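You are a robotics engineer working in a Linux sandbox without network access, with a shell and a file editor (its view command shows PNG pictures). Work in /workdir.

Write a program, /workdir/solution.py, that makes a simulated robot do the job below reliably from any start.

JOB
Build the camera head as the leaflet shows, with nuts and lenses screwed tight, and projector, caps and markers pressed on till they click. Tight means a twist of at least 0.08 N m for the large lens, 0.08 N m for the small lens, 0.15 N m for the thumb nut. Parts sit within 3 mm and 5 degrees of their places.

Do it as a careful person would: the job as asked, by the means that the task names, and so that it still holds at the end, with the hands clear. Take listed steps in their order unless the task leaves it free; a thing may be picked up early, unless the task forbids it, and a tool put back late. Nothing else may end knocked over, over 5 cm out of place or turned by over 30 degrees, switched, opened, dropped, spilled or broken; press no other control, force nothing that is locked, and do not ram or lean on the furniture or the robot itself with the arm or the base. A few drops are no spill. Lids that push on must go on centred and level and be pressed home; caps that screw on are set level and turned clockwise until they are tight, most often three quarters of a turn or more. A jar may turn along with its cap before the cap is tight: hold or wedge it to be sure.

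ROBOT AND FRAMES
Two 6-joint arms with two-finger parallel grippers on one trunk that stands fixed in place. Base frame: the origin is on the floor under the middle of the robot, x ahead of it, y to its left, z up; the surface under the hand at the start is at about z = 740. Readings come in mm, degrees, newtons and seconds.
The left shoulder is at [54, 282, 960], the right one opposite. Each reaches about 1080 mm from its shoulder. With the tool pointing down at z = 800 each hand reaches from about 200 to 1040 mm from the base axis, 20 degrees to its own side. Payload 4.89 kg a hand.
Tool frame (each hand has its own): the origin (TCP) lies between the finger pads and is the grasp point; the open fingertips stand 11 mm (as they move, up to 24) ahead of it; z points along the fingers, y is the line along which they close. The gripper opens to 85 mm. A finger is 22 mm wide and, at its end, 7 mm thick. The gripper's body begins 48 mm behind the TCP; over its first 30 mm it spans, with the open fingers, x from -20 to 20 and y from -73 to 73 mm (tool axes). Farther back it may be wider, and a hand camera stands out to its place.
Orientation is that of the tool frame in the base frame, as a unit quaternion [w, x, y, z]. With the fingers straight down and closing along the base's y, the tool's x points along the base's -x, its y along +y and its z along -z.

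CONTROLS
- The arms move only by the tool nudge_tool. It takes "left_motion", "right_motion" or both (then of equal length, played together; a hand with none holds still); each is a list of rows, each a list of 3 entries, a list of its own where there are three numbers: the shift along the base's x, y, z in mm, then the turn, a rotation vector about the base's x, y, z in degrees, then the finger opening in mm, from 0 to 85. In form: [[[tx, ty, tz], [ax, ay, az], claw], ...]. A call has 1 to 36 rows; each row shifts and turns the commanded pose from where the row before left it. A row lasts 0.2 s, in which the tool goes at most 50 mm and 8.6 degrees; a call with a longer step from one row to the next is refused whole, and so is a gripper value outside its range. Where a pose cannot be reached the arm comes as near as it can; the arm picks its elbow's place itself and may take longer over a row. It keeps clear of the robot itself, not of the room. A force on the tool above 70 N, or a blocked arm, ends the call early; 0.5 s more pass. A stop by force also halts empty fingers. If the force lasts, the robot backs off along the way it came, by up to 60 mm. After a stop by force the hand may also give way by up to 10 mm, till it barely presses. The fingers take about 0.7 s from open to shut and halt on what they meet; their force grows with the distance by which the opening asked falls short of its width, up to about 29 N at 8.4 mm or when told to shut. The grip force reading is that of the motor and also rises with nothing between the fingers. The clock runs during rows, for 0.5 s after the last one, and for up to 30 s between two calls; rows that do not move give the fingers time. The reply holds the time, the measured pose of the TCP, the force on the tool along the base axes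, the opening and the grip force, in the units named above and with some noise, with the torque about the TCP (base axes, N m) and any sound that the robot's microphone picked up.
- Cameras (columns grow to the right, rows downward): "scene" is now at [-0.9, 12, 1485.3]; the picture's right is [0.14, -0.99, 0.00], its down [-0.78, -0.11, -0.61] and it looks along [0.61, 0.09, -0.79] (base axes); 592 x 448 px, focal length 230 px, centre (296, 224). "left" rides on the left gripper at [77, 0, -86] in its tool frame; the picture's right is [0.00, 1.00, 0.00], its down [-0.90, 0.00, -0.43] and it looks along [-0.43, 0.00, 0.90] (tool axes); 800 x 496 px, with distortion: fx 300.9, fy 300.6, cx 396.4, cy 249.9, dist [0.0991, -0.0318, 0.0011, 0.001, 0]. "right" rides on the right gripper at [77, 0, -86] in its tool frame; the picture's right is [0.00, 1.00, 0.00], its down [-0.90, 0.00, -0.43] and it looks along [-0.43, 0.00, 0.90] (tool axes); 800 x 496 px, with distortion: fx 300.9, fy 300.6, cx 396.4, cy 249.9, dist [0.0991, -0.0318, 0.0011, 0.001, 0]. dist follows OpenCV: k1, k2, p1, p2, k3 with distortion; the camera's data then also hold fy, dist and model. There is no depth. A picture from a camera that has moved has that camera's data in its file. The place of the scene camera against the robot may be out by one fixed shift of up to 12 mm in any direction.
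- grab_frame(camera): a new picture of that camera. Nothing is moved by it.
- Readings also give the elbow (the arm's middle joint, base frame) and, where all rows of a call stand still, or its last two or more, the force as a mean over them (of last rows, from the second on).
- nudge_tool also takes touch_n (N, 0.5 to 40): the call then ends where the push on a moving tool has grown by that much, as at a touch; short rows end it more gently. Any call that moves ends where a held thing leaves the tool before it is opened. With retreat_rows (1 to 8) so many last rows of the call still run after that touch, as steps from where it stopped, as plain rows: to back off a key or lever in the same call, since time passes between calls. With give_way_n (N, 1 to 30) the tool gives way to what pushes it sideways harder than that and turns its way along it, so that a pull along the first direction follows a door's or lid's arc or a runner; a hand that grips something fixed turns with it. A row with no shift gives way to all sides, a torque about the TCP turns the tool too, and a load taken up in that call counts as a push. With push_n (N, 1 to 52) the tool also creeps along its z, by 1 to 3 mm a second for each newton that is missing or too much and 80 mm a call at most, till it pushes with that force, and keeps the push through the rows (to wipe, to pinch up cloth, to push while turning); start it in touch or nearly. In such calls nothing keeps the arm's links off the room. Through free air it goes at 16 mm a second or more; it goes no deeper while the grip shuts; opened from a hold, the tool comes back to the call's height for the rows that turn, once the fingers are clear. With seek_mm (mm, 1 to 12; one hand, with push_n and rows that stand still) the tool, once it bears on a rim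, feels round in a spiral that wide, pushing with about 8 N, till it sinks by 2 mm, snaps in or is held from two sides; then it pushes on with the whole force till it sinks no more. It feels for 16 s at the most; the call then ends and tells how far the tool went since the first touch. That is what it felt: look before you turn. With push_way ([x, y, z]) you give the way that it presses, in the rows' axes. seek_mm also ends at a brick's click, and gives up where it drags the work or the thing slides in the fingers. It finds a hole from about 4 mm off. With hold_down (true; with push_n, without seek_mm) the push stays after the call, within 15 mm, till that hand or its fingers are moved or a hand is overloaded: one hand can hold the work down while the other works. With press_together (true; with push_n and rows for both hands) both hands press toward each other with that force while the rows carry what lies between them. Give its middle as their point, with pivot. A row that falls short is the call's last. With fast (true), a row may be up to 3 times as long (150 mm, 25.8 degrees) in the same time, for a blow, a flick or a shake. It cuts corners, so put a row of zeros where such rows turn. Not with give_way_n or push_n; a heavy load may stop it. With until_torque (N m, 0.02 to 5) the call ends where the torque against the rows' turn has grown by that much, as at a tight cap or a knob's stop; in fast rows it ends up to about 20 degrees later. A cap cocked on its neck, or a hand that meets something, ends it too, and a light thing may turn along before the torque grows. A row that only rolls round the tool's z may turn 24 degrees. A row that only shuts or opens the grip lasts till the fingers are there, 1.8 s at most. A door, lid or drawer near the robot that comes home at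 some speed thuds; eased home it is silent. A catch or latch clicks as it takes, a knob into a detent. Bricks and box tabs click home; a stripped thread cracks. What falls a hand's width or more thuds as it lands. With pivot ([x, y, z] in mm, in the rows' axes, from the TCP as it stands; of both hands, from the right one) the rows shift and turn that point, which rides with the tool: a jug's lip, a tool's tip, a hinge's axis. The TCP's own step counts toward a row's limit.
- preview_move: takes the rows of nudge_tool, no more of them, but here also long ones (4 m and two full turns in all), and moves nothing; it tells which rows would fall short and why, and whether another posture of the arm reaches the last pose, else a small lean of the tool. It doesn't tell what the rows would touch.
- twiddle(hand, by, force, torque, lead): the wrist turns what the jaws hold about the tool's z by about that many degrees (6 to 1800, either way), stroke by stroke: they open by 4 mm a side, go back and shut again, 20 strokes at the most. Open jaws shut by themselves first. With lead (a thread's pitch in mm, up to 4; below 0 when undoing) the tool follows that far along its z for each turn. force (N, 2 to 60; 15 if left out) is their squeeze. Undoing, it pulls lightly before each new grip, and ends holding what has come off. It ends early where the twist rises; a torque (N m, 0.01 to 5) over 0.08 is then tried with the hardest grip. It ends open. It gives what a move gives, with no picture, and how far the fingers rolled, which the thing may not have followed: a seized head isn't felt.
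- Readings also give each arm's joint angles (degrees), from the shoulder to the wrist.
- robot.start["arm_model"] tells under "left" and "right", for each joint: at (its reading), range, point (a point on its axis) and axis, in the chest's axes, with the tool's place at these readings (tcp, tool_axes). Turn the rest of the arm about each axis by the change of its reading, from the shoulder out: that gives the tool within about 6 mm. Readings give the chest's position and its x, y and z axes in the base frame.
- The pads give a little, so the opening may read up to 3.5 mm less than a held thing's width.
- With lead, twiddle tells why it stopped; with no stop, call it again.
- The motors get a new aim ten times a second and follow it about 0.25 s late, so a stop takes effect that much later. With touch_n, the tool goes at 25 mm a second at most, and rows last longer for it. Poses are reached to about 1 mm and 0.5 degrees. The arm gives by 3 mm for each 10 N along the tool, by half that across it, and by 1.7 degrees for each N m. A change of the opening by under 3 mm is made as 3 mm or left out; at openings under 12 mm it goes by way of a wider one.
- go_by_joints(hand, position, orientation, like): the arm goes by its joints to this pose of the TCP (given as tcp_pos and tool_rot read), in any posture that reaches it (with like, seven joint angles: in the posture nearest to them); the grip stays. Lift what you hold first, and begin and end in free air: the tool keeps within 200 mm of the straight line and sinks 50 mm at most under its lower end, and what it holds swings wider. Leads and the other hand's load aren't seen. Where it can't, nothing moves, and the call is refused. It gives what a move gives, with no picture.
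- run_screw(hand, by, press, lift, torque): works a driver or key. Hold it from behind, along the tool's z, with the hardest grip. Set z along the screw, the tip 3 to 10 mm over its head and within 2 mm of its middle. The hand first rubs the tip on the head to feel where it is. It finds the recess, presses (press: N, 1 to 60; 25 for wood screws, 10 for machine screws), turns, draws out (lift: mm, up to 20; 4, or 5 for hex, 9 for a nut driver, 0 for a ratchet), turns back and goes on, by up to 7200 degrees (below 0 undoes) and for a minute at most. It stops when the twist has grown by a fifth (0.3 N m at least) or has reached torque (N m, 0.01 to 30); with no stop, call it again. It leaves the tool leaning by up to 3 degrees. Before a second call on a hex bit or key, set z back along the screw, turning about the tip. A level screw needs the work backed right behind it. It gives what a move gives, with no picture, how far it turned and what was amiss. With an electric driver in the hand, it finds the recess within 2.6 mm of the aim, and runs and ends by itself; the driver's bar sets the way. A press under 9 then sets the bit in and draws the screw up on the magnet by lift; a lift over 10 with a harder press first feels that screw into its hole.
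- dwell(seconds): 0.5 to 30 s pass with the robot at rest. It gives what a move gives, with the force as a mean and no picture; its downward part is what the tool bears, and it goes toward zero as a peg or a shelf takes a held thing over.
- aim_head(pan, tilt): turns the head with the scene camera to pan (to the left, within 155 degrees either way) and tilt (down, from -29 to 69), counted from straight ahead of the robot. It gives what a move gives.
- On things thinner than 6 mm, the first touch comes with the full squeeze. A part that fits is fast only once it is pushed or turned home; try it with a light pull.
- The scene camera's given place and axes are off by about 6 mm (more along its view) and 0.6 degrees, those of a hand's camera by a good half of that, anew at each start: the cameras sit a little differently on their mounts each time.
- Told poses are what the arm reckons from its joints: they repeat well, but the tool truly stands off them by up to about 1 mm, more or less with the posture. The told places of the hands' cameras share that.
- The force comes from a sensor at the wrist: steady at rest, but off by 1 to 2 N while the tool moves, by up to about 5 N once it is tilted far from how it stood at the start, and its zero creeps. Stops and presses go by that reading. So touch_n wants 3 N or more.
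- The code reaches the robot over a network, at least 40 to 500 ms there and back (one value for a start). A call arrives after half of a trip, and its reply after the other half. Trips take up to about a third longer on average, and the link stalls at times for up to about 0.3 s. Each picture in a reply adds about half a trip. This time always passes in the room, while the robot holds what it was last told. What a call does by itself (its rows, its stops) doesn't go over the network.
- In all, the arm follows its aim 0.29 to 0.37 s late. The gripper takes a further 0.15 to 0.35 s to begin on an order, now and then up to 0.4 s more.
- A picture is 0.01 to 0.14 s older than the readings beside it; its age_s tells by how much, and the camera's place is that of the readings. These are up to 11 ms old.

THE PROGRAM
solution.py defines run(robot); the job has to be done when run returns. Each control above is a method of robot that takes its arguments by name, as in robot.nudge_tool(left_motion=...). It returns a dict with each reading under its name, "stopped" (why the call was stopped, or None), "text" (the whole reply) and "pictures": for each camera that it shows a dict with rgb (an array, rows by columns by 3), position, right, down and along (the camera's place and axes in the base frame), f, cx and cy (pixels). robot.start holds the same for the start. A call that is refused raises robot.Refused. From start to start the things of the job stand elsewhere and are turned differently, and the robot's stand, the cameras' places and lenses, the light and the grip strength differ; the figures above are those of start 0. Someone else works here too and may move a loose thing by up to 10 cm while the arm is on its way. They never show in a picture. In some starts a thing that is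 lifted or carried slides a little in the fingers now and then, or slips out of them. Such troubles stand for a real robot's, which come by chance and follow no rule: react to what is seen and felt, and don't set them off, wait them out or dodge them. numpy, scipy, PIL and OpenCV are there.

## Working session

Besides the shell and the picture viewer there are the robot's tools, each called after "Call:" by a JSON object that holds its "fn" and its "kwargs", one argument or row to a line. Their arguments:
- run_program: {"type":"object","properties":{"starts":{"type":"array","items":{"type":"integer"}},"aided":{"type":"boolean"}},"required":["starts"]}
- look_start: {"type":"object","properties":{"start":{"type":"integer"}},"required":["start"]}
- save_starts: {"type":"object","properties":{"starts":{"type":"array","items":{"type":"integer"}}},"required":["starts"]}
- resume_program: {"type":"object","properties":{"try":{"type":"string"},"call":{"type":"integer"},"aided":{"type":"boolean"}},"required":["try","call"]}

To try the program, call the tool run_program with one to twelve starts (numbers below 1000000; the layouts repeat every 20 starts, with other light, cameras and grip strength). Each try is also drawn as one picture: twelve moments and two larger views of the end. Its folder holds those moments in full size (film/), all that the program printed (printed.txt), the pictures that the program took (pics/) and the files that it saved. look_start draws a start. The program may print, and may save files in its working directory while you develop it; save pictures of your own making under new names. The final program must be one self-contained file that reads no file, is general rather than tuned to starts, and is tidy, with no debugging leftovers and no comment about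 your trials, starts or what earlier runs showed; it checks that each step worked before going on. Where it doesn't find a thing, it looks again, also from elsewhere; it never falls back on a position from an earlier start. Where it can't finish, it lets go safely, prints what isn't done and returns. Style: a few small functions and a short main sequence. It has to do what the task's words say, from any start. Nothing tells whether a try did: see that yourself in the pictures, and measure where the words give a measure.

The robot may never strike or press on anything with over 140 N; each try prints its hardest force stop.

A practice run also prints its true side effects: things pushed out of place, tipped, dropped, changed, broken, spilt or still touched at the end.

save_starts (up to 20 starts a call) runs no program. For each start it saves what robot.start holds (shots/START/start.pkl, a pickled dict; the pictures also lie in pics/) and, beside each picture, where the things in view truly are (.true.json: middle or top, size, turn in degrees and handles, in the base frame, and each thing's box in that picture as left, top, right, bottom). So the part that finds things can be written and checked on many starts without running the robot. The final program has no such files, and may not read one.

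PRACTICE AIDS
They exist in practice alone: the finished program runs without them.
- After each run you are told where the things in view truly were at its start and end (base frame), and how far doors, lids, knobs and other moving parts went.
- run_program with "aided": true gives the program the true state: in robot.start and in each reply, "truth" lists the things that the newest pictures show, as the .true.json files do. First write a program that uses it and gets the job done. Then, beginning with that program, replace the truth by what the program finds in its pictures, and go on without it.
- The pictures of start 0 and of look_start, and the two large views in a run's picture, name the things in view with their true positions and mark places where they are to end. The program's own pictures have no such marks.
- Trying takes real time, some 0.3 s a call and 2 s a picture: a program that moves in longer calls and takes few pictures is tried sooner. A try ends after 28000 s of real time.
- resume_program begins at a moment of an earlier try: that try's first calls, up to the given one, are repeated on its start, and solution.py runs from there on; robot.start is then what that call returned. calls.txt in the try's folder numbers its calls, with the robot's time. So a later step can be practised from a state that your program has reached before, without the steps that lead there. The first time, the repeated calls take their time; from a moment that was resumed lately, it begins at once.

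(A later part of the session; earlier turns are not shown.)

```bash
cd /workdir && cat src/h_job.py dev/log.py
```

```text
# ---------------------------------------------------------------- taking and placing

def take(bench, part, grasp):
    """Closes the hand on the part, after a last look at it from just above."""
    hand, kind = grasp.hand, part.kind
    hand.asked = grasp.opening
    bench.travel(hand, (part.pose * grasp.grip.inverse()).shifted(35 * Z))
    match = fit(kind.shape, part.pose, [bench.look(hand)], (3, 3, 0.3, 0.3, 0.3, 3), CLOSE)
    if match.quality < 0.12 or np.linalg.norm(match.pose.pos - part.pose.pos) > 4:
        raise Trouble(f'the {kind.name} has moved')
    tool = part.pose * grasp.grip.inverse()
    hand.move(tool, stride=5, touch_n=6)
    if hand.pose.pos[2] > tool.pos[2] + 2.5:
        raise Trouble(f'the fingers met something beside the {kind.name}')
    hand.set_opening(0)
    if abs(hand.opening + 1 - grasp.width) > 3:
        hand.set_opening(grasp.opening)
        raise Trouble(f'the fingers did not close on the {kind.name}')
    hand.part, hand.grasp, hand.width = part, grasp, grasp.width
    hand.grip = grasp.grip.shifted(hand.pose.inverse()(tool.pos) * [1, 0, 1])
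    hand.move(hand.pose.shifted(15 * Z), stride=8)
    hand.check_hold()


def check_grip(hand, view):
    """Measures in the picture how the part sits in the fingers."""
    shape, axes = hand.part.shape, view.tool.rot
    felt = view.tool * hand.grip
    match = fit(shape, felt, [view], (2, 1, 0.3, 0.3, 1, 0.3), CLOSE, axes=axes)
    bar = 1.25 * match.quality + 0.06
    for drop, spin in grid_of([0, 5, 10], [-14, 0, 14]):
        slid = felt.turned(turn(spin * axes[:, 1]), felt(hand.part.kind.waist * Z)).shifted(-drop * Z)
        other = fit(shape, slid, [view], (4, 1, 4, 0.5, 10, 0.5), CLOSE, axes=axes)
        merit = other.quality * (1 - angle_between(other.pose.axis, felt.axis) / 80)
        if merit > bar:
            match, bar = other, merit
    if match.quality > 0.15:
        hand.grip = view.tool.inverse() * match.pose
        hand.part.pose = hand.pose * hand.grip
    view.held = [Thing(shape, view.tool * hand.grip)]


def lower(hand, goal, near):
    """Lowers the held part toward the goal until it bears; tells how far over the goal it then is."""
    tool = goal * hand.grip.inverse()
    hand.move(tool.shifted((near + 4) * Z), stride=4, touch_n=5)
    if not hand.stopped:
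        hand.move(tool.shifted(-5 * Z), stride=0.7, touch_n=3.5)
    hand.check_hold()
    return hand.part.pose.pos[2] - goal.pos[2]


def release(hand):
    hand.part = None
    hand.set_opening(hand.width + 11)


def withdraw(hand):
    hand.move(hand.pose.shifted(50 * Z), stride=12)


def set_down(bench, hand, goal):
    """Stands or lays the held part at the goal and lets go of it."""
    bench.travel(hand, (goal * hand.grip.inverse()).shifted(20 * Z))
    check_grip(hand, bench.look(hand))
    hand.move((goal * hand.grip.inverse()).shifted(20 * Z), touch_n=6)
    if lower(hand, goal, 0) > 4:
        raise Trouble(f'something is in the way of the {hand.part.kind.name}')
    release(hand)
    withdraw(hand)


def insert(bench, hand, goal):
    """Brings the held part onto its seat, as far as it goes without force."""
    part, kind = hand.part, hand.part.kind
    seat, views, axis = bench.frame.pose.inverse() * goal, [], (goal * hand.grip.inverse()).axis
    high = max(kind.rim + 35, bench.skyline() + 6 - goal.pos[2])
    for aside, height in ([(75, high), (-75, high)] if kind is PLATE else [(0, high)]) + [(0, kind.rim + 10)]:
        tool = bench.frame.pose * seat.shifted([0, aside, height]) * hand.grip.inverse()
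        if aside and not hand.reaches(tool):
            continue
        bench.travel(hand, tool)
        views.append(bench.look(hand))
        check_grip(hand, views[-1])
        match = bench.match_frame(bench.frame.pose, views)
        if match.quality < 0.15:
            raise Trouble('the frame is not where it was')
        bench.set_frame(match.pose)
    goal = bench.frame.pose * seat
    if angle_between((goal * hand.grip.inverse()).axis, axis) > 15:
        raise Trouble(f'the {kind.name} has tipped in the fingers')
    hand.snapped = False
    height = lower(hand, goal, kind.rim)
    if kind.sunk + 1.5 < height < kind.rim + 4:
        hand.rest(push_n=10, seek_mm=4, push_way=[0, 0, -1])
        hand.check_hold()
        height = part.pose.pos[2] - goal.pos[2]
    if not -3.5 < height < kind.sunk + 3:
        raise Trouble(f'the {kind.name} does not go into its place')


def press_home(hand):
    """Presses the held part, at last with the fingertips on its top; tells whether it clicked."""
    part = hand.part
    for force in (8, 13, 18):
        if not hand.snapped:
            hand.rest(6, push_n=force)
    release(hand)
    if not hand.snapped:
        top = Pose(part.pose(part.shape.height * Z) + fingertip(0) * Z, pointing(-Z, hand.pose.rot[:, 0]))
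        hand.move(top.shifted(12 * Z), stride=10)
        hand.set_opening(0)
        hand.move(top.shifted(-8 * Z), stride=1.5, touch_n=4)
        for force in (15, 25, 35):
            if not hand.snapped:
                hand.rest(6, push_n=force)
    return hand.snapped


def tighten(hand, torque):
    """Turns the part on with a firm grip while pressing the work onto the table; tells whether it got tight."""
    hand.asked = hand.width + 11
    hand.move(Pose(hand.pose.pos, hand.wrist(hand.pose.pos, -Z)[1]))
    hand.set_opening(0)
    hand.rest(3, push_n=10)
    hand.play([(0 * Z, -2 * Z)] * 25, push_n=10, until_torque=torque)
    tight = 'torque' in (hand.stopped or '')
    release(hand)
    return tight


def screw_home(hand):
    """Spins the held part down its thread and tightens it; tells whether it got tight at the thread's end."""
    part, kind, rolled = hand.part, hand.part.kind, 0
    thread = 360 * kind.sunk / PITCH
    release(hand)
    hand.move(Pose(part.pose.pos * [1, 1, 0] + hand.pose.pos * Z, pointing(-Z, hand.pose.rot[:, 0])))
    while rolled < thread + 700 and hand.opening > kind.width:
        reply = hand.robot.twiddle(hand=hand.side, by=720, force=15, torque=1.3 * kind.torque, lead=PITCH)
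        hand.note(reply)
        rolled += max(float(reply['fingers rolled']), 100)
        if hand.stopped and hand.opening > kind.width and tighten(hand, 1.4 * kind.torque):
            return rolled > 0.6 * thread
    hand.set_opening(kind.width + 11)
    return False


def fetch(bench, kind, seat):
    """Takes a loose part so that it can go onto its seat, by way of free spots where it must be turned or handed on."""
    parts = [part for part in bench.loose if part.kind is kind]
    if not parts:
        raise Trouble(f'no {kind.name} was found')
    part = bench.handled = min(parts, key=lambda part: np.linalg.norm(part.middle - bench.frame.pose(seat)))
    for _ in range(7):
        hand = plan(bench, part, seat).grasp.hand
        bench.inspect(hand, part)
        transfer = plan(bench, part, seat, hand)
        if transfer.grasp.hand is hand:
            take(bench, part, transfer.grasp)
            if transfer.seated:
                return hand, transfer.goal
            set_down(bench, hand, transfer.goal)
    raise Trouble(f'the {kind.name} could not be taken upright')


def mount(bench, kind, seat):
    """Does one step of the leaflet; tells whether it was felt to be complete, and not just seen to be."""
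    hand, goal = fetch(bench, kind, seat)
    part, placing = hand.part, bench.frame.pose.inverse() * goal
    insert(bench, hand, goal)
    fastened = press_home(hand) if kind.clicks else screw_home(hand) if kind.torque else release(hand)
    withdraw(hand)
    part.pose = bench.frame.pose * placing
    if not fastened:
        hand.asked = 85
        pose = bench.match_seated(kind, seat, [bench.look_at(hand, part.middle, heading(hand.pose.rot[:, 0]) + off) for off in (0, 70)])
        if not pose or abs(pose.pos[2] - part.pose.pos[2]) > 2.5:
            raise Trouble(f'the {kind.name} is not in its place')
    bench.loose.remove(part)
    bench.mounted.append(part)
    return fastened or not (kind.clicks or kind.torque)


def draw_frame_near(bench):
    """Draws the frame into reach, if need be, by the wall between a pocket and its side."""
    goal = frame_move(bench)
    if not goal or bench.mounted:
        return
    grips = [downward([x, y, 15], yaw) for x, y, yaw in grid_of([-54, 54], [-29.4, 29.4], [0, 180])]
    options = [(max(hand.strain(pose * grip) for pose in (bench.frame.pose, goal)), hand, grip)
               for hand in bench.hands for grip in grips
               if all(hand.reaches(pose * grip.shifted(50 * Z)) for pose in (bench.frame.pose, goal))
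               and crowding(bench, hand, bench.frame.pose * grip, bench.frame, (29, 40))[0] < np.inf]
    if not options:
        raise Trouble('the frame is out of reach')
    _, hand, grip = min(options, key=lambda option: option[0])
    hand.asked, hand.width = 40, 29
    bench.travel(hand, bench.frame.pose * grip.shifted(70 * Z))
    bench.set_frame(bench.match_frame(bench.frame.pose, [bench.look(hand)]).pose)
    hand.move(bench.frame.pose * grip, stride=5, touch_n=6)
    if hand.stopped:
        raise Trouble('the fingers did not get round the wall of the frame')
    hand.set_opening(0)
    hand.move(goal * grip, stride=3)
    release(hand)
    withdraw(hand)
    bench.set_frame(goal)


def put_away(bench, hand):
    """Sets the held part down on a free spot, upright or lying flat if the grasp allows it."""
    part, spots = hand.part, free_spots(bench, hand.part, [hand])
    grasp = hand.grasp._replace(grip=hand.grip)
    leans = {0, -np.sign(grasp.pitch) * part.kind.lying}
    goal = best_goal(bench, part, grasp, [goal for lean in leans for goal in rest_goals(bench, part, grasp, spots, lean)], 70)[1]
    if goal:
        set_down(bench, hand, goal)
    elif spots:
        bench.travel(hand, hand.pose.shifted(spots[0] + 60 * Z - part.middle))


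def let_go(bench):
    """Frees the hands after a mishap. A held part is put away or, failing that, lowered until it bears."""
    for hand in bench.hands:
        if hand.part:
            hand.move(hand.pose.shifted(25 * Z), stride=3, touch_n=6)
            with suppress(Trouble):
                hand.check_hold()
                put_away(bench, hand)
        if hand.part:
            hand.move(hand.pose.shifted((TABLE - hand.pose.pos[2]) * Z), stride=4, touch_n=4)
            release(hand)
        if hand.pose.pos[2] < 880:
            withdraw(hand)


def persist(bench, kind, seat):
    """Tries a step, each time after a new search of the table, until it is done; tells what is amiss, if anything."""
    bench.handled = None
    for count, shift in enumerate((0, 0, 30, -30, 60, -60, 0)):
        try:
            if count or not bench.area:
                bench.survey(shift, bench.handled and (kind, seat, bench.handled.middle))
                draw_frame_near(bench)
            return 'done' if mount(bench, kind, seat) else 'in place, but not known to be fast'
        except (Trouble, bench.robot.Refused) as trouble:
            print(f'{trouble}; looking again')
            let_go(bench)


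def run(robot):
    bench, steps = Bench(robot), [(kind, seat) for kind in KINDS for seat in kind.seats]
    for kind, seat in steps:
        outcome = persist(bench, kind, seat)
        if not outcome:
            break
        if outcome != 'done':
            print(f'{kind.name}: {outcome}')
    for hand in bench.hands:
        with suppress(Trouble):
            bench.travel(hand, hand.home)
    left = ', '.join(kind.name for kind in bench.missing())
    print(f'not done: {left}' if left else 'all parts are mounted')


# ---- dev logging
import sys, time, pickle, traceback
np.set_printoptions(suppress=True, linewidth=220, precision=1)
_print=print; LOG=open('log.txt','w')
def print(*a,**k):
    _print(*a,file=LOG,flush=True)
    if sys._getframe(1).f_code.co_name in ('run','persist'): _print(f'[{SPY.n}]',*a)
def pp(p): return f'{np.round(p.pos,1)} tilt {angle_between(p.axis,Z):.1f}'
class Spy:
    def __init__(s, r):
        s.r=r; s.start=dict(r.start); s.Refused=r.Refused; s.n=0; s.truth=[]; s.t=0; s.pics=0; s.loud=False
        if not {'left','right'}<=set(r.start.get('pictures') or {}): s.start['pictures']={h:r.grab_frame(camera=h)['pictures'][h] for h in ('left','right')}; s.n=2
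    def __getattr__(s, name):
        f=getattr(s.r,name)
        def g(**k):
            out=f(**k); s.n+=1; s.t=out.get('time_s') or s.t
            if out.get('truth'): s.truth=out['truth']
            if name=='grab_frame': s.pics+=1; return out
            side=k.get('hand') or ('left' if 'left_motion' in k else 'right')
            opts={a:b for a,b in k.items() if 'motion' not in a and a!='hand'}
            extra=[l.replace('; the commanded pose is now the measured one','').replace('it sank and bears again, or is held from two sides','sank')[:330] for l in out['text'].split('\n') if l.split(':')[0] not in KNOWN and 'joints allow' not in l]
            if extra or set(opts)-{'touch_n'}:
                print(f'      [{s.n}] {name[:5]} {opts} z {out[side+"_tcp_pos"][2]} F {out[side+"_ft_force"]} Tz {out[side+"_ft_torque"][2]} w {out[side+"_width"]}',' | '.join(extra).replace('; the commanded pose now lies on the row\'s line, as far along as the tool got','').replace('the force on the tool changed by as much as was asked','touch'))
            return out
        return g
KNOWN={'time_s','chest position','chest axes','head pan, tilt',''}|{h+'_'+k for h in ('left','right') for k in ('tcp_pos','tool_rot','ft_force','ft_torque','width','grip_force','joint angles','elbow','mean force')}
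def true_of(name,at):
    ts=[t for t in SPY.truth if name in t['name'] and (name+' cap') not in t['name']]
    if not ts: return ''
    t=min(ts,key=lambda t:np.linalg.norm(at-t['centre'])); return f"TRUE d{np.array(t['centre'])-at} tilt {t['tilt']}"
def wrapf(owner,name,after=None,before=None):
    f=getattr(owner,name) if owner else globals()[name]
    def g(*a,**k):
        if before: before(*a,**k)
        r=f(*a,**k)
        if after: after(r,*a,**k)
        return r
    setattr(owner,name,g) if owner else globals().__setitem__(name,g)
_fit=fit
def fit(shape,pose,views,*a,**k):
    m=_fit(shape,pose,views,*a,**k); who=sys._getframe(1).f_code.co_name
    if who in ('take','match_seated','match_frame','inspect'):
        c=m.pose(shape.middle); name=next((k.name for k in KINDS if k.shape is shape),'frame')
        print(f'    {who} pic{SPY.pics} q{m.quality:.2f} e{m.evidence:.0f} d{c-pose(shape.middle)} a{np.linalg.norm(rotvec_of(m.pose.rot@pose.rot.T)):.1f}',true_of(name,c+(-11*Z if name=='frame' else 0)) if who!='inspect' else '')
    m0.append(m); del m0[:-12]
    return m
m0=[]
wrapf(None,'mount',before=lambda b,k,s:print(f'== {k.name} {s} call {SPY.n} t {SPY.t:.0f} cpu {time.process_time():.0f}',flush=True))
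wrapf(None,'match_part',after=lambda r,k,*a:print(f'    match q{r.quality:.2f} e{r.evidence:.0f}' if r else '    match none') if sys._getframe(2).f_code.co_name=='inspect' else None)
wrapf(Bench,'inspect',after=lambda r,b,h,p:print(f'  inspected {h.side} {p.middle} tilt {p.tilt:.0f}',true_of(p.kind.name,p.middle)))
wrapf(None,'take',before=lambda b,p,g,*a:print(f'  take call {SPY.n} pitch {g.pitch} open {g.opening:.0f} cost {g.cost:.1f} grip {g.grip.pos}'))
def _cg0(h,v):
    h._g=h.grip; pickle.dump(dict(pic=SPY.pics,kind=h.part.kind.name,grip=(h.grip.pos,h.grip.rot),tool=(v.tool.pos,v.tool.rot),mount=(h.mount.pos,h.mount.rot),opening=h.opening,white=h.white,truth=SPY.truth),open(f'grip{SPY.pics:03}.pkl','wb'))
def _cg(r,h,v): print(f'    grip pic{SPY.pics} q{m0[-10].quality:.2f} best{max(m.quality for m in m0[-9:]):.2f} d{h.grip(h.part.shape.middle)-h._g(h.part.shape.middle)} a{np.linalg.norm(rotvec_of(h.grip.rot@h._g.rot.T)):.1f} w{h.opening}',true_of(h.part.kind.name,h.part.middle))
wrapf(None,'check_grip',after=_cg,before=_cg0)
wrapf(None,'lower',after=lambda r,h,g,n:print(f'    lowered to {r:.1f} off {(h.part.pose.pos-g.pos)[:2]} at {g.pos}'))
def _sv(r,b,*a):
    print(f'  survey call {SPY.n} t {SPY.t:.0f} frame {pp(b.frame.pose)} missing',[k.name for k in set(b.missing()) if b.missing().count(k)>sum(p.kind is k for p in b.loose)])
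    print('    ',' | '.join(f'{p.kind.name} {p.middle.round()} {p.tilt:.0f}' for p in b.loose))
wrapf(Bench,'survey',after=_sv)
wrapf(None,'calibrate',after=lambda r,h,*a:print(f'  calib {h.side} q{r.quality:.2f} {pp(r.pose)} mount {h.mount.pos} {rotvec_of(h.mount.rot)}'))
_run=run
def run(robot):
    global SPY
    SPY=Spy(robot)
    try: _run(SPY)
    except Exception: print(traceback.format_exc()[-700:])
    print(f'END calls {SPY.n} pics {SPY.pics} t {SPY.t:.0f} cpu {time.process_time():.0f}')
```

```bash
cd /workdir && ls dev && cat dev/v1.py && cat dev/lib.py && cat dev/g9.py && cat dev/q1.py && ls runs | tail -30
```

```text
base.py
e1.py
e2.py
e3.py
e4.py
e5.py
fit0.py
fix.pkl
g1.py
g10.py
g11.py
g2.py
g3.py
g4.py
g5.py
g6.py
g7.py
g8.py
g9.py
last_dev.py
lib.py
log.py
m0.pkl
marks.pkl
o1.txt
o2.txt
p0.pkl
p1.py
p2.py
p3.py
p4.py
p5.py
p6.py
p7.py
p8.py
q1.py
q2.py
r1.py
r2.py
r3.py
r4.py
r5.py
r6.py
r7.py
v1.py
vw.py
x0.py
x1.py
x2.py
x3.py
x4.py
x5.py
import sys,glob,cv2,numpy as np
sys.path.insert(0,'/workdir/dev')
def pic(run,n):
    fs=sorted(glob.glob(f'/workdir/runs/{run}/pics/*t.png')); fs=[f for f in fs if not f.split('/')[-1].startswith('000')]
    return fs[n-1]
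if __name__=='__main__':
    ims=[]; crop=None
    for a in sys.argv[1:]:
        if a.startswith('crop='): crop=[int(x) for x in a[5:].split(',')]; continue
        run,ns=a.split(':')
        for n in ns.split(','):
            im=cv2.imread(pic(run,int(n)))
            if crop: im=cv2.resize(im[crop[1]:crop[3],crop[0]:crop[2]],None,fx=crop[4],fy=crop[4],interpolation=cv2.INTER_CUBIC)
            im=(255*(im/255)**0.75).astype(np.uint8); cv2.putText(im,n,(5,20),0,.7,(0,255,0),2); ims.append(im)
    n=max(1,1620//ims[0].shape[1]); n=min(n,len(ims))
    while len(ims)%n: ims.append(np.zeros_like(ims[0]))
    cv2.imwrite('/workdir/view/a.png',np.vstack([np.hstack(ims[i:i+n]) for i in range(0,len(ims),n)]))
import glob,pickle,sys,time,json
import numpy as np, cv2
def loadsrc(g,upto='z'):
    for f in sorted(glob.glob('/workdir/src/*.py')):
        if f.split('/')[-1][0]<=upto: exec(compile(open(f).read(),f,'exec'),g)
loadsrc(globals(),globals().get('UPTO','z'))
_a=np.array([-0.43,0,0.9028]);_a/=np.linalg.norm(_a)
CAM_IN_TOOL=Pose([76.8,0,-86.2],np.array([[0,1,0],np.cross(_a,[0,1,0]),_a]).T)
class FakeHand:
    def __init__(s,name): s.name=name; s.mount=Pose(); s.opening=85; s.pose=Pose(); s.bracket=CAM_IN_TOOL
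def mkview(path,hand,opening=85):
    pic=pickle.load(open(path,'rb'))[0]
    return picview(pic,hand,opening)
def picview(pic,hand,opening=85):
    axes=np.array([pic['right'],pic['down'],pic['along']],float).T
    hand.pose=Pose(pic['position'],Rotation.from_matrix(axes).as_matrix())*CAM_IN_TOOL.inverse(); hand.opening=pic.get('width',opening)
    return View(pic,hand)
def overlay(view,shape,pose,half=None,size=300,others=()):
    P,uv,n=view.edges(shape,pose,others)
    c=view.project(pose(shape.height/2*Z))
    d=np.linalg.norm(pose.pos-view.camera.pos)
    hp=(half or shape.extent*1.3)*300/d*1.1
    k=size/(2*hp); M=np.array([[k,0,size/2-k*c[0]],[0,k,size/2-k*c[1]]])
    im=cv2.warpAffine((255*(np.clip(view.image[:,:,::-1],0,255)/255)**0.7).astype(np.uint8),M,(size,size),flags=cv2.INTER_CUBIC)
    for u in uv: cv2.circle(im,tuple(int(x) for x in np.round((u*k+M[:,2])*16)),14,(0,255,0),-1,cv2.LINE_AA,4)
    return im
def grid(ims,n):
    h=max(i.shape[0] for i in ims);w=max(i.shape[1] for i in ims)
    ims=[cv2.copyMakeBorder(i,0,h-i.shape[0],0,w-i.shape[1],cv2.BORDER_CONSTANT) for i in ims]
    while len(ims)%n: ims.append(np.zeros_like(ims[0]))
    return np.vstack([np.hstack(ims[i:i+n]) for i in range(0,len(ims),n)])
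def pp(p): return f'{np.round(p.pos,2)} yaw {heading(p.rot[:,0]):.2f} axis {np.round(p.axis,3)}'
def mp(m): return f'{np.round(m.pos,2)} {np.round(rotvec_of(m.rot),2)}'
np.set_printoptions(suppress=True,linewidth=200)
def survey(run):
    H={'l':FakeHand('left'),'r':FakeHand('right')}
    S=[mkview(f,H[f.split('/')[-1][1]]) for f in sorted(glob.glob(run+'/s[lr]?.pkl'))]
    C=[mkview(f,H[f.split('/')[-1][1]]) for f in sorted(glob.glob(run+'/c[lr]?.pkl'))]
    return H,S,C,pickle.load(open(run+'/truth.pkl','rb'))
RUNS={int(r.split('start')[1]):r for r in glob.glob('/workdir/runs/00[68]_start*')}
def allrows(shape,eye): return np.vstack([shape.creases]+[e for s in shape.solids for e in shape.outlines_of(*s,eye)])
def tune(build,par,free,data,spread,iters=(3,2,1.5,1.5),refit=True):
    """data: list of [views, pose]"""
    par={k:v+0.0137*(i+1) for i,(k,v) in enumerate(par.items())}
    for reach in iters:
        S=build(**par); J=[];M=[];W=[]
        for n,d in enumerate(data):
            if refit: d[1]=fit(S,d[1],d[0],spread,(reach,reach))[0]
            pose=d[1]
            for v in d[0]:
                eye=pose.inverse()(v.camera.pos); A=allrows(S,eye)
                P,pull,miss,cl=edge_terms(v,S,pose,(),reach)
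                if not len(P): continue
                idx=np.linalg.norm(pose(A[:,:3])[None]-P[:,None],axis=2).argmin(1)
                cols=[]
                for k in free:
                    for e in (1e-3,-1e-3):
                        B=allrows(build(**{**par,k:par[k]+e}),eye)
                        if len(B)==len(A): break
                    cols.append((((B-A)[idx,:3]@pose.rot.T)*pull).sum(1)/e)
                Pj=np.zeros((len(P),6*len(data))); Pj[:,6*n:6*n+6]=np.hstack([pull,np.radians(np.cross(P-pose.pos,pull))])
                J.append(np.hstack([np.array(cols).T,Pj]));M.append(miss);W.append(cl)
        J=np.vstack(J);M=np.concatenate(M);W=np.concatenate(W);st=np.zeros(J.shape[1])
        reg=np.r_[np.ones(len(free)),np.tile(np.array(spread,float)**-2,len(data))]
        for sc in (reach,reach/2,reach/2):
            w=W/(1+((M-J@st)/sc)**2)**2; st=np.linalg.solve(J.T*w@J+np.diag(reg),J.T@(w*M))
        for k,s in zip(free,st): par[k]+=s
    return {k:round(float(v),2) for k,v in par.items()}
from lib import *
import json
from PIL import Image
def runview(png,hand,opening=85):
    pic=json.load(open(png[:-4]+'.json')); pic['rgb']=np.array(Image.open(png).convert('RGB')); return picview(pic,hand,opening)
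def plane(v,O,ex,ey,hw,hh,res=.5,step=20):
    u,w=np.meshgrid(np.arange(-hw,hw,res),np.arange(hh,-hh,-res)); P=np.array(O)+u[...,None]*ex+w[...,None]*ey
    im=(255*(np.clip(v.read(v.project(P))[:,:,::-1],0,255)/255)**.8).astype(np.uint8).copy()
    for a in range(-hw//step*step,hw,step):
        for b in range(-hh//step*step,hh,step): cv2.circle(im,(int((a+hw)/res),int((hh-b)/res)),2 if a%100==0 or b%100==0 else 1,(0,0,255),-1)
    return im
if __name__=='__main__':
    H={k:FakeHand(k) for k in 'lr'}
    for k,m in pickle.load(open('m0.pkl','rb')).items(): H[k].mount=Pose(*m)
    fs=sorted(glob.glob('../runs/014_start0/pics/*right.png'))
    vs=[runview(f,H['r']) for f in fs]
    for f,v in zip(fs,vs): print(f[-14:],v.camera.pos.round())
    v=[v for v in vs if abs(v.tool.pos[0]-790)<40][-1]
    a=plane(v,[596,-231,757],-Y,X,140,120)
    b=plane(mkview(RUNS[0]+'/sl1.pkl',H['l']),[630,335,752],-Y,X,120,120)
    up=unit(np.array([96.5,0,265]))
    c=plane(mkview(RUNS[0]+'/sl4.pkl',H['l']),np.array([932-96.5,60,740])+up*100,-Y,up,230,120,.7)
    cv2.imwrite('../view/a.png',grid([a,b,c],3))
from lib import *
import re
def layouts():
    L={}
    for l in open('/workdir/layouts.txt'):
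        if l.startswith('---'): cur=L.setdefault(int(l.split()[1]),[])
        else:
            m=re.match(r'\s+(.*?)\s+(\[.*?\]) (\[.*?\]) yaw (\S+) tilt (\S+)',l)
            if m: cur.append(dict(name=m[1],centre=np.array(eval(m[2])),size=eval(m[3]),yaw=float(m[4]),tilt=float(m[5])))
    return L
class FR:
    def __init__(s,n): s.start=pickle.load(open(f'/workdir/shots/{n}/start.pkl','rb'))
def leaflet_of(n):
    for f in glob.glob(f'/workdir/shots/{n}/pics/*.true.json'):
        for t in json.load(open(f))['things']:
            if 'leaflet' in t['name']: return t
def bench_of(n,T,rng):
    b=Bench(FR(n))
    for t in T:
        c=t['centre']; R=turn(t['yaw']*Z)
        if 'frame' in t['name']: b.frame=Thing(FRAME,Pose([c[0],c[1],762],R))
        elif 'board' in t['name']: b.boards.append(Thing(BOARDS[t['size'][0]<220],Pose([c[0],c[1],748],R)))
        else:
            k=[k for k in KINDS if k.name==t['name']]
            if not k: continue
            k=k[0]
            if t['tilt']>45: R=turn(rng.uniform(0,360)*Z)@turn(t['tilt']*Y)
            p=Thing(k.shape,Pose(c-R@k.shape.middle,R),k)
            if not any(np.linalg.norm(p.middle-o.middle)<8 for o in b.loose): b.loose.append(p)
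    for p in b.loose:
        if p.kind is not PLATE: p.pose=p.shape.resting(p.pose.rot,p.middle*[1,1,0]+level_under(p.middle,b.boards)*Z)
    FIX=pickle.load(open('fix.pkl','rb'))
    if n in FIX: b.leaflet=Thing(LEAFLET,Pose(*FIX[n][1][4]))
    else:
        P=np.vstack([t.pose(t.shape.skin) for t in b.things]); x=max(b.frame.pose.pos[0]+200,P[np.abs(P[:,1]-50)<230,0].max()+15)
        b.leaflet=Thing(LEAFLET,Pose([x,50,740],turn(-90*Z))*Pose([0,0,0],LEAFLET_LEAN))
    st=[thing.pose(thing.shape.skin) for thing in b.things]; b.area=Delaunay(np.vstack([s[s[:,2]<FRAME_TOP,:2] for s in st]))
    return b
if __name__=='__main__':
  L=layouts()
  for n in [int(a) for a in sys.argv[1:]]:
    rng=np.random.default_rng(n); b=bench_of(n,L[n],rng); t0=time.time(); out=[]
    worst=max(min(h.stretch(downward(b.frame.pose(s)+(k.tips+64)*Z)) for h in b.hands) for k in KINDS for s in k.seats)
    for kind in KINDS:
        for seat in kind.seats:
            parts=[p for p in b.loose if p.kind is kind]
            if not parts: out.append(kind.name+' ABSENT'); continue
            part=min(parts,key=lambda p:np.linalg.norm(p.middle-b.frame.pose(seat))); seq=[]
            try:
                for _ in range(5):
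                    t=plan(b,part,seat); seq.append(f"{t.grasp.hand.side[0]}{t.grasp.pitch}:{t.cost:.1f}"); part.pose=t.goal
                    if t.seated: break
            except Trouble as e: seq.append('FAIL'); print('   ',n,kind.name,part.middle.round(),round(heading(part.pose.axis)),round(part.tilt),[(t.kind.name if t.kind else 'fix',round(float(t.distance(part.pose(part.shape.skin)).min()))) for t in b.things if t is not part and t.distance(part.pose(part.shape.skin)).min()<40]); part.pose=b.frame.pose*Pose(seat)
            b.loose.remove(part); b.mounted.append(part); out.append(''.join(w[:2] for w in kind.name.split())+' '+'>'.join(seq))
    print(n,f'w{worst:.0f} {time.time()-t0:.0f}s',' | '.join(o for o in out if 'FAIL' in o or 'ABS' in o or o.count('>')>1 or 'clpl' in o),flush=True)
013_start0
014_start0
015_start0
016_start0
016_start15
016_start4
016_start9
017_start0
017_start15
018_start0
018_start15
018_start9
019_start0
019_start4
019_start7
019_start9
020_start0
021_start0
022_start12
022_start14
022_start21
022_start23
022_start26
022_start28
022_start30
022_start31
022_start35
022_start36
022_start37
022_start38
```

```bash
cd /workdir && cat runs/022_start36/log.txt | cut -c1-420 | tail -40; echo ------; grep -n "survey\|^     [a-z]" runs/022_start35/log.txt | cut -c1-600 | tail -16
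```

```text
== dot projector [  0.   0. -12.] call 165 t 356 cpu 206
the dot projector is out of reach; looking again
    match_frame pic74 q0.58 e221 d[-1.3 -0.1  0.8] a0.6 TRUE d[ 1.3  0.1 -0.8] tilt 0
    match_frame pic74 q0.58 e217 d[ 0.1 -0.2  0.8] a0.0 TRUE d[ 1.3  0.1 -0.8] tilt 0
  survey call 195 t 388 frame [807.7 -71.  762. ] tilt 0.0 missing []
     clamp plate [ 846. -366.  760.] 0 | large lens [951. -78. 760.] 0 | small lens [616. -58. 756.] 0 | large lens cap [795. 224. 753.] 0 | thumb nut [713. -16. 747.] 0 | small lens cap [618.  75. 745.] 0 | dot projector [1097.  234.  750.] 90 | thumb nut [ 908. -148.  747.] 0 | tracking marker [913.   5. 748.] 85 | tracking marker [ 701. -144.  748.] 85 | tracking marker [ 603. -366.  748.] 85
== dot projector [  0.   0. -12.] call 195 t 388 cpu 279
the dot projector is out of reach; looking again
    match_frame pic88 q0.61 e238 d[-1.3  0.2  0.7] a0.6 TRUE d[ 1.3 -0.2 -0.7] tilt 0
    match_frame pic88 q0.61 e233 d[-0.   0.2  0.7] a0.0 TRUE d[ 1.3 -0.2 -0.7] tilt 0
  survey call 225 t 450 frame [807.7 -70.8 762. ] tilt 0.0 missing []
     clamp plate [ 846. -366.  761.] 0 | large lens [951. -78. 761.] 0 | small lens [614. -57. 756.] 0 | large lens cap [795. 224. 753.] 0 | small lens cap [618.  75. 745.] 0 | thumb nut [713. -16. 747.] 0 | thumb nut [ 908. -148.  747.] 0 | dot projector [1092.  233.  750.] 90 | tracking marker [914.   5. 749.] 85 | tracking marker [ 701. -144.  748.] 85 | tracking marker [ 606. -365.  748.] 85
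== dot projector [  0.   0. -12.] call 225 t 450 cpu 344
the dot projector is out of reach; looking again
    match_frame pic102 q0.59 e243 d[-1.4 -0.3  0.7] a0.6 TRUE d[ 1.4  0.3 -0.7] tilt 0
    match_frame pic102 q0.59 e238 d[-0.1 -0.5  0.7] a0.0 TRUE d[ 1.4  0.3 -0.7] tilt 0
  survey call 255 t 511 frame [807.6 -71.3 762. ] tilt 0.0 missing []
     clamp plate [ 846. -366.  759.] 0 | large lens [950. -78. 761.] 0 | small lens [615. -59. 756.] 0 | large lens cap [794. 224. 754.] 0 | thumb nut [713. -16. 747.] 0 | small lens cap [617.  76. 745.] 0 | dot projector [1098.  234.  750.] 90 | thumb nut [ 907. -148.  747.] 0 | tracking marker [ 605. -366.  748.] 85 | tracking marker [914.   5. 748.] 85 | tracking marker [ 702. -142.  748.] 85
== dot projector [  0.   0. -12.] call 255 t 511 cpu 413
the dot projector is out of reach; looking again
    match_frame pic116 q0.60 e248 d[-0.9  0.3  0.5] a0.6 TRUE d[ 0.9 -0.3 -0.5] tilt 0
    match_frame pic116 q0.60 e240 d[0.5 0.6 0.5] a0.0 TRUE d[ 0.9 -0.3 -0.5] tilt 0
  survey call 285 t 574 frame [808.1 -70.7 762. ] tilt 0.0 missing []
     clamp plate [ 846. -366.  760.] 1 | large lens [951. -78. 761.] 0 | large lens cap [795. 224. 753.] 0 | small lens [615. -57. 756.] 0 | small lens cap [618.  76. 745.] 0 | thumb nut [ 908. -148.  747.] 0 | thumb nut [713. -15. 747.] 0 | dot projector [1098.  235.  750.] 90 | tracking marker [914.   5. 749.] 85 | tracking marker [ 702. -144.  748.] 85 | tracking marker [ 606. -365.  748.] 85
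== dot projector [  0.   0. -12.] call 285 t 574 cpu 480
the dot projector is out of reach; looking again
    match_frame pic130 q0.53 e201 d[-1.1 -0.5  0. ] a0.8 TRUE d[ 1.1  0.5 -0. ] tilt 0
    match_frame pic130 q0.54 e202 d[-0.2 -0.7  0. ] a0.2 TRUE d[ 1.1  0.4 -0. ] tilt 0
  survey call 315 t 636 frame [807.9 -71.4 762. ] tilt 0.0 missing []
     clamp plate [ 846. -366.  760.] 0 | large lens [950. -78. 761.] 0 | small lens [615. -58. 756.] 0 | large lens cap [794. 224. 754.] 0 | small lens cap [618.  75. 745.] 0 | thumb nut [713. -16. 747.] 0 | thumb nut [ 907. -148.  747.] 0 | dot projector [1097.  234.  750.] 90 | tracking marker [ 606. -365.  748.] 85 | tracking marker [913.   5. 748.] 85 | tracking marker [ 701. -143.  748.] 85
== dot projector [  0.   0. -12.] call 315 t 636 cpu 543
the dot projector is out of reach; looking again
    match_frame pic144 q0.61 e234 d[-1.2 -0.2  0.8] a0.6 TRUE d[ 1.2  0.2 -0.8] tilt 0
    match_frame pic144 q0.61 e235 d[-0.1  0.2  0.8] a0.2 TRUE d[ 1.3  0.2 -0.8] tilt 0
  survey call 345 t 698 frame [807.7 -71.2 762. ] tilt 0.0 missing []
     clamp plate [ 846. -366.  760.] 0 | small lens [616. -58. 756.] 0 | large lens [951. -78. 761.] 0 | large lens cap [794. 224. 754.] 0 | thumb nut [713. -16. 747.] 0 | small lens cap [618.  75. 745.] 0 | thumb nut [ 907. -148.  747.] 0 | tracking marker [913.   5. 748.] 85 | dot projector [1098.  234.  750.] 90 | tracking marker [ 701. -144.  748.] 85 | tracking marker [ 604. -366.  748.] 85
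== dot projector [  0.   0. -12.] call 345 t 698 cpu 607
the dot projector is out of reach; looking again
not done: dot projector, clamp plate, thumb nut, thumb nut, large lens, small lens, large lens cap, small lens cap, tracking marker, tracking marker, tracking marker
END calls 347 pics 144 t 732 cpu 607
------
6:  survey call 47 t 89 frame [671.1  31.2 762. ] tilt 0.0 missing []
7:     clamp plate [ 741. -245.  761.] 0 | large lens [794. 372. 768.] 0 | red camera [479. 205. 760.] 0 | blue camera [871. 340. 754.] 90 | large lens cap [657. 376. 753.] 0 | thumb nut [ 664. -433.  747.] 0 | small lens cap [573. 114. 746.] 0 | dot projector [575.  17. 750.] 90 | small lens [775. -65. 756.] 0 | tracking marker [ 831. -236.  748.] 85 | thumb nut [761. 106. 747.] 0 | tracking marker [ 659. -199.  756.] 85 | tracking marker [540. -86. 749.] 85
111:  survey call 255 t 524 frame [672.  32. 762.] tilt 0.0 missing []
112:     large lens [794. 371. 768.] 0 | small lens [774. -63. 756.] 0 | large lens cap [656. 375. 753.] 0 | thumb nut [ 664. -433.  747.] 0 | thumb nut [762. 175. 747.] 180 | small lens cap [574. 114. 745.] 0 | tracking marker [ 830. -236.  748.] 85 | tracking marker [ 660. -199.  756.] 85 | tracking marker [540. -88. 749.] 85
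118:  survey call 294 t 616 frame [672.4  31.4 762. ] tilt 0.0 missing []
119:     thumb nut [761. 175. 747.] 180 | large lens [794. 372. 768.] 0 | small lens [774. -63. 756.] 0 | thumb nut [ 664. -433.  747.] 0 | large lens cap [657. 376. 753.] 0 | small lens cap [574. 114. 745.] 0 | tracking marker [ 831. -236.  748.] 85 | tracking marker [ 660. -199.  756.] 85 | tracking marker [540. -88. 749.] 85
125:  survey call 333 t 707 frame [672.2  31.2 762. ] tilt 0.0 missing []
126:     thumb nut [761. 175. 747.] 180 | large lens [794. 372. 768.] 0 | small lens [774. -63. 756.] 0 | thumb nut [ 664. -434.  747.] 0 | small lens cap [573. 114. 745.] 0 | large lens cap [657. 376. 753.] 0 | tracking marker [ 830. -236.  748.] 85 | tracking marker [540. -89. 748.] 85 | tracking marker [ 659. -199.  756.] 85
132:  survey call 372 t 800 frame [672.2  31.8 762. ] tilt 0.0 missing []
133:     thumb nut [761. 175. 747.] 180 | large lens [793. 372. 772.] 0 | small lens [774. -63. 756.] 0 | large lens cap [656. 376. 754.] 0 | small lens cap [574. 114. 745.] 0 | thumb nut [ 664. -433.  747.] 0 | tracking marker [ 831. -236.  749.] 85 | tracking marker [540. -87. 749.] 85 | tracking marker [ 660. -199.  756.] 85
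139:  survey call 411 t 891 frame [672.   31.1 762. ] tilt 0.0 missing []
140:     thumb nut [761. 175. 747.] 180 | large lens [794. 372. 769.] 0 | small lens [774. -64. 756.] 0 | thumb nut [ 664. -434.  747.] 0 | large lens cap [656. 376. 753.] 0 | small lens cap [574. 114. 745.] 0 | tracking marker [ 830. -236.  748.] 85 | tracking marker [ 659. -199.  756.] 85 | tracking marker [540. -89. 748.] 85
146:  survey call 450 t 982 frame [672.   31.8 762. ] tilt 0.0 missing []
147:     thumb nut [761. 175. 747.] 180 | large lens [794. 371. 768.] 0 | small lens [774. -63. 756.] 0 | large lens cap [657. 376. 753.] 0 | thumb nut [ 664. -433.  747.] 0 | small lens cap [574. 113. 745.] 0 | tracking marker [ 831. -236.  748.] 85 | tracking marker [ 660. -199.  756.] 85 | tracking marker [540. -88. 749.] 85
```

```bash
cd /workdir && sed -n 95,117p runs/022_start35/log.txt | cut -c1-420; ls runs/022_start35 | head -50; ls runs/022_start35/film; sed -n 1,12p runs/022_start36/log.txt | cut -c1-520; grep -A20 -e "--- 16" layouts.txt
```

```text
      [197] nudge {'touch_n': 3.5} z 809.5 F [-0.1, -0.5, -0.8] Tz 0.0 w 46.1 stopped in row 10 (right hand): touch
    lowered to 13.2 off [ 0.2 -0.4] at [671.1  32.  780. ]
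      [198] nudge {'push_n': 10, 'seek_mm': 4, 'push_way': [0, 0, -1]} z 796.2 F [0.1, 0.6, 1.2] Tz 0.08 w 46.1 the right tool went since the first touch: [1.6, -1.1, -0.2] | stopped in row 2 (right hand): sank
    match_seated pic61 q0.65 e106 d[ 1.  -0.3  0.2] a0.3 TRUE d[ 0.9 -0.8 -0.2] tilt 0
== thumb nut [-104.    0.   26.] call 204 t 432 cpu 132
    match q0.52 e33
    inspect pic63 q0.52 e33 d[ 0.7 -1.6  0.1] a2.0 
    inspect pic63 q0.52 e33 d[-0.2 -0.1 -0.1] a1.9 
  inspected left [761.7 104.1 746.9] tilt 0 TRUE d[ 0.3 -0.1  0.1] tilt 0
  take call 209 pitch 0 open 37 cost 0.0 grip [ 0.   0.  26.8]
    take pic64 q0.53 e33 d[-0.2  0.3  0. ] a0.0 TRUE d[ 0.6 -0.4  0.1] tilt 0
      [216] nudge {} z 832.1 F [0.1, 0.2, -0.5] Tz -0.01 w 0.0 stopped in row 5 (left hand): the held thing left the tool
the thumb nut slipped out of the fingers; looking again
    match_frame pic78 q0.44 e101 d[-1.  -1.   0.6] a0.5 TRUE d[ 1.   0.  -0.6] tilt 0
    match_frame pic78 q0.44 e101 d[ 0.8 -0.1  0.6] a0.3 TRUE d[ 1.   0.1 -0.6] tilt 0
    match_seated pic82 q0.07 e-1 d[0.3 0.2 0.4] a0.3 TRUE d[ 94.4  39.  -50.9] tilt 180
  survey call 255 t 524 frame [672.  32. 762.] tilt 0.0 missing []
     large lens [794. 371. 768.] 0 | small lens [774. -63. 756.] 0 | large lens cap [656. 375. 753.] 0 | thumb nut [ 664. -433.  747.] 0 | thumb nut [762. 175. 747.] 180 | small lens cap [574. 114. 745.] 0 | tracking marker [ 830. -236.  748.] 85 | tracking marker [ 660. -199.  756.] 85 | tracking marker [540. -88. 749.] 85
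== thumb nut [-104.    0.   26.] call 255 t 524 cpu 201
the thumb nut is out of reach; looking again
    match_frame pic96 q0.48 e99 d[-0.6 -1.6  0.3] a0.5 TRUE d[ 0.6  0.6 -0.3] tilt 0
    match_frame pic96 q0.48 e99 d[ 0.5 -0.7  0.3] a0.0 TRUE d[ 0.6  0.7 -0.3] tilt 0
    match_seated pic100 q0.07 e-2 d[ 0.   0.1 -1.4] a0.2 TRUE d[ 94.1  39.7 -49.1] tilt 180
calls.txt
film
film.png
grip026.pkl
grip030.pkl
grip034.pkl
grip035.pkl
grip041.pkl
grip042.pkl
grip048.pkl
grip052.pkl
grip053.pkl
grip057.pkl
grip058.pkl
grip059.pkl
log.txt
pics
printed.txt
solution.py
00_0s.png
01_23s.png
02_76s.png
03_132s.png
04_171s.png
05_216s.png
06_287s.png
07_360s.png
08_448s.png
09_586s.png
10_836s.png
11_1019s.png
    match_frame pic14 q0.55 e231 d[-0.5 -0.1  0.4] a0.9 TRUE d[ 0.5  0.1 -0.4] tilt 0
  calib left q0.59 [808.4 -71.7 762. ] tilt 0.0 mount [-1.6 -0.6  1.5] [-0.1  0.1  0. ]
  calib right q0.68 [807.6 -70.8 762. ] tilt 0.0 mount [-0.8 -2.3 -3.2] [-0.3 -0.1 -0.1]
    match_frame pic22 q0.60 e255 d[-1.2 -0.3  0.5] a0.6 TRUE d[ 1.2  0.3 -0.5] tilt 0
    match_frame pic22 q0.60 e255 d[ 0.1 -0.5  0.5] a0.0 TRUE d[ 1.2  0.3 -0.5] tilt 0
  survey call 47 t 85 frame [807.8 -71.3 762. ] tilt 0.0 missing []
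     clamp plate [ 846. -366.  760.] 0 | red camera [725. 252. 769.] 0 | blue camera [793. 347. 755.] 90 | large lens [950. -78. 760.] 0 | small lens [615. -57. 757.] 0 | large lens cap [794. 224. 754.] 0 | small lens cap [618.  75. 745.] 0 | thumb nut [712. -15. 747.] 0 | thumb nut [ 909. -150.  747.] 0 | dot projector [1097.  235.  750.] 90 | tracking marker [ 702. -144.  748.] 85 | tracking marker [914.   6. 748.] 85 | tracking marker [ 606. -365.  748.] 85
== blue camera [-54.   0. -12.] call 47 t 85 cpu 113
    match none
    inspect pic24 q0.05 e-8 d[-0.5 -0.7 -0.9] a3.3 
the blue camera is not where it was; looking again
    match_frame pic38 q0.60 e256 d[-1.2 -0.3  0.2] a0.6 TRUE d[ 1.2  0.3 -0.2] tilt 0
--- 16
  blue camera        [793.0, 348.0, 754.0] [29.0, 29.0, 41.0] yaw 116.0 tilt 90 [740.0, 769.0]
  camera head frame  [809.0, -71.0, 767.0] [240.0, 88.0, 55.0] yaw -88.0 tilt 0 [740.0, 795.0]
  clamp plate        [847.0, -366.0, 761.0] [228.0, 46.0, 8.0] yaw -101.0 tilt 0 [757.0, 765.0]
  dot projector      [1098.0, 235.0, 750.0] [20.0, 20.0, 40.0] yaw -71.0 tilt 90 [740.0, 760.0]
  large lens         [952.0, -78.0, 760.0] [34.0, 34.0, 40.0] yaw -58.0 tilt 0 [740.0, 780.0]
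  large lens cap     [795.0, 225.0, 753.0] [38.0, 38.0, 11.0] yaw 137.0 tilt 0 [748.0, 759.0]
  parts board        [786.0, -354.0, 748.0] [240.0, 200.0, 17.0] yaw -101.0 tilt 0 [740.0, 757.0]
  parts board        [801.0, 214.0, 746.0] [200.0, 200.0, 12.0] yaw -88.0 tilt 0 [740.0, 752.0]
  red camera         [725.0, 253.0, 768.0] [29.0, 29.0, 41.0] yaw -112.0 tilt 0 [748.0, 789.0]
  small lens         [616.0, -57.0, 756.0] [28.0, 28.0, 32.0] yaw -136.0 tilt 0 [740.0, 772.0]
  small lens cap     [618.0, 77.0, 745.0] [32.0, 32.0, 11.0] yaw -43.0 tilt 0 [740.0, 751.0]
  thumb nut          [714.0, -15.0, 747.0] [22.0, 22.0, 14.0] yaw 156.0 tilt 0 [740.0, 754.0]
  tracking marker    [608.0, -366.0, 748.0] [19.0, 19.0, 45.0] yaw -169.0 tilt 85 [736.0, 761.0]
  tracking marker    [702.0, -143.0, 748.0] [19.0, 19.0, 45.0] yaw 151.0 tilt 85 [737.0, 760.0]
  tracking marker    [915.0, 6.0, 748.0] [19.0, 19.0, 45.0] yaw -5.0 tilt 85 [737.0, 760.0]
--- 17
  blue camera        [747.0, 200.0, 760.0] [29.0, 29.0, 41.0] yaw 77.0 tilt 0 [740.0, 781.0]
  camera head frame  [844.0, 77.0, 767.0] [240.0, 88.0, 55.0] yaw -90.0 tilt 0 [740.0, 795.0]
  clamp plate        [915.0, -201.0, 761.0] [228.0, 46.0, 8.0] yaw -80.0 tilt 0 [757.0, 765.0]
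  dot projector      [952.0, 180.0, 750.0] [20.0, 20.0, 40.0] yaw -70.0 tilt 90 [740.0, 760.0]
```

```bash
cd /workdir && cat dev/p8.py; cat dev/r2.py | head -30; ls runs/022_start30/pics | head -12; cat runs/022_start30/pics/$(ls runs/022_start30/pics | grep json | sed -n 5p); nproc; free -g
```

```text
from p2 import *
import lib
for s in ([int(a) for a in sys.argv[1:]] or sorted(RUNS)):
    H,S,C,T,th=setup(s); t0=time.time(); V=S+C
    spots=find_blobs(S,750,[th[0],th[3],th[4]])
    wanted=[k for k in KINDS if k is not PLATE for _ in k.seats]
    found=find_parts(wanted,spots,V,th[1:3],[th[0],th[3],th[4]])
    print('==',s,len(spots),'spots',len(found),'found',f'{time.time()-t0:.0f}s', ' '.join(f'{f.kind.name.split()[-1][:3]}{f.match.quality:.2f}/{f.match.evidence:.0f}' for f in found))
    seen=set(); P=[]
    for t in T:
        k=[k for k in KINDS if k.name==t['name'] and k is not PLATE]
        c=np.array(t['centre'],float)
        if not k or any(np.linalg.norm(c-o)<6 for o in seen): continue
        seen.add(tuple(c)); k=k[0]; P.append((k,c))
        f=min([f for f in found if f.kind is k],key=lambda f:np.linalg.norm(f.middle-c),default=None)
        if f is None or np.linalg.norm(f.middle-c)>4 or abs(angle_between(f.pose.axis,Z)-t['tilt'])>8:
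            print('  ',t['name'],c,t['tilt'],'->',None if f is None else (f.middle.round(),round(angle_between(f.pose.axis,Z))))
    fl=[p for e,p in sorted(lib.ALL,key=lambda o:-o[1].match.quality) if all(np.linalg.norm(p.middle-c)>30 for k,c in P)]
    wr=[p for e,p in sorted(lib.ALL,key=lambda o:-o[1].match.quality) if any(np.linalg.norm(p.middle-c)<20 and k is not p.kind for k,c in P)]
    print('     false',[(p.kind.name,p.middle.round()[:2],round(float(p.match.quality),2),round(p.match.evidence)) for p in fl[:3]],' wrong',[(p.kind.name,round(float(p.match.quality),2),round(p.match.evidence)) for p in wr[:4]])
from lib import *
from g9 import runview
from v1 import pic
K={k.name:k for k in KINDS}
def load(run,n):
    d=pickle.load(open(f'/workdir/runs/{run}/grip{n:03}.pkl','rb'))
    h=FakeHand('x'); h.mount=Pose(*d['mount']); h.white=d['white']
    v=runview(pic(run,n),h,d['opening']); v.tool=Pose(*d['tool'])
    return v,K[d['kind']],Pose(*d['grip']),d
if __name__=='__main__':
  ims=[]
  for a in sys.argv[1:]:
    run,ns=a.split(':')
    for n in map(int,ns.split(',')):
        v,k,grip,d=load(run,n); sh=k.shape; felt=v.tool*grip; axes=v.tool.rot
        m=fit(sh,felt,[v],(2,1,.3,.3,1,.3),CLOSE,axes=axes)
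        o=max((fit(sh,felt.turned(turn(spin*axes[:,1]),felt(k.waist*Z)).shifted(-drop*Z),[v],(4,1,4,.5,10,.5),CLOSE,axes=axes) for drop,spin in grid_of([0,5,10],[-14,0,14])),key=lambda m:m.quality)
        ims+= [overlay(v,Shape(drum(1,0,sh.height)),felt,half=sh.extent*1.3,size=260),overlay(v,sh,m.pose,size=260),overlay(v,sh,o.pose,size=260)]; print(run,n,round(m.quality,2),round(m.evidence),round(o.quality,2),round(o.evidence))
  cv2.imwrite('/workdir/view/a.png',grid(ims,6))
000_left.json
000_left.png
000_right.json
000_right.png
000_scene.json
000_scene.png
003_right.json
003_right.png
006_right.json
006_right.png
008_right.json
008_right.png
{"position": [543.6, -278.9, 1122.2], "right": [0.0018, 1.0, 0.0007], "down": [0.9023, -0.0019, 0.4312], "along": [0.4312, -0.0001, -0.9023], "f": 300.9, "cx": 396.4, "cy": 249.9, "fy": 300.6, "dist": [0.0991, -0.0318, 0.0011, 0.001, 0], "model": "radial", "age_s": 0.028}2
               total        used        free      shared  buff/cache   available
Mem:               3           0           3           0           0           3
Swap:              0           0           0
```

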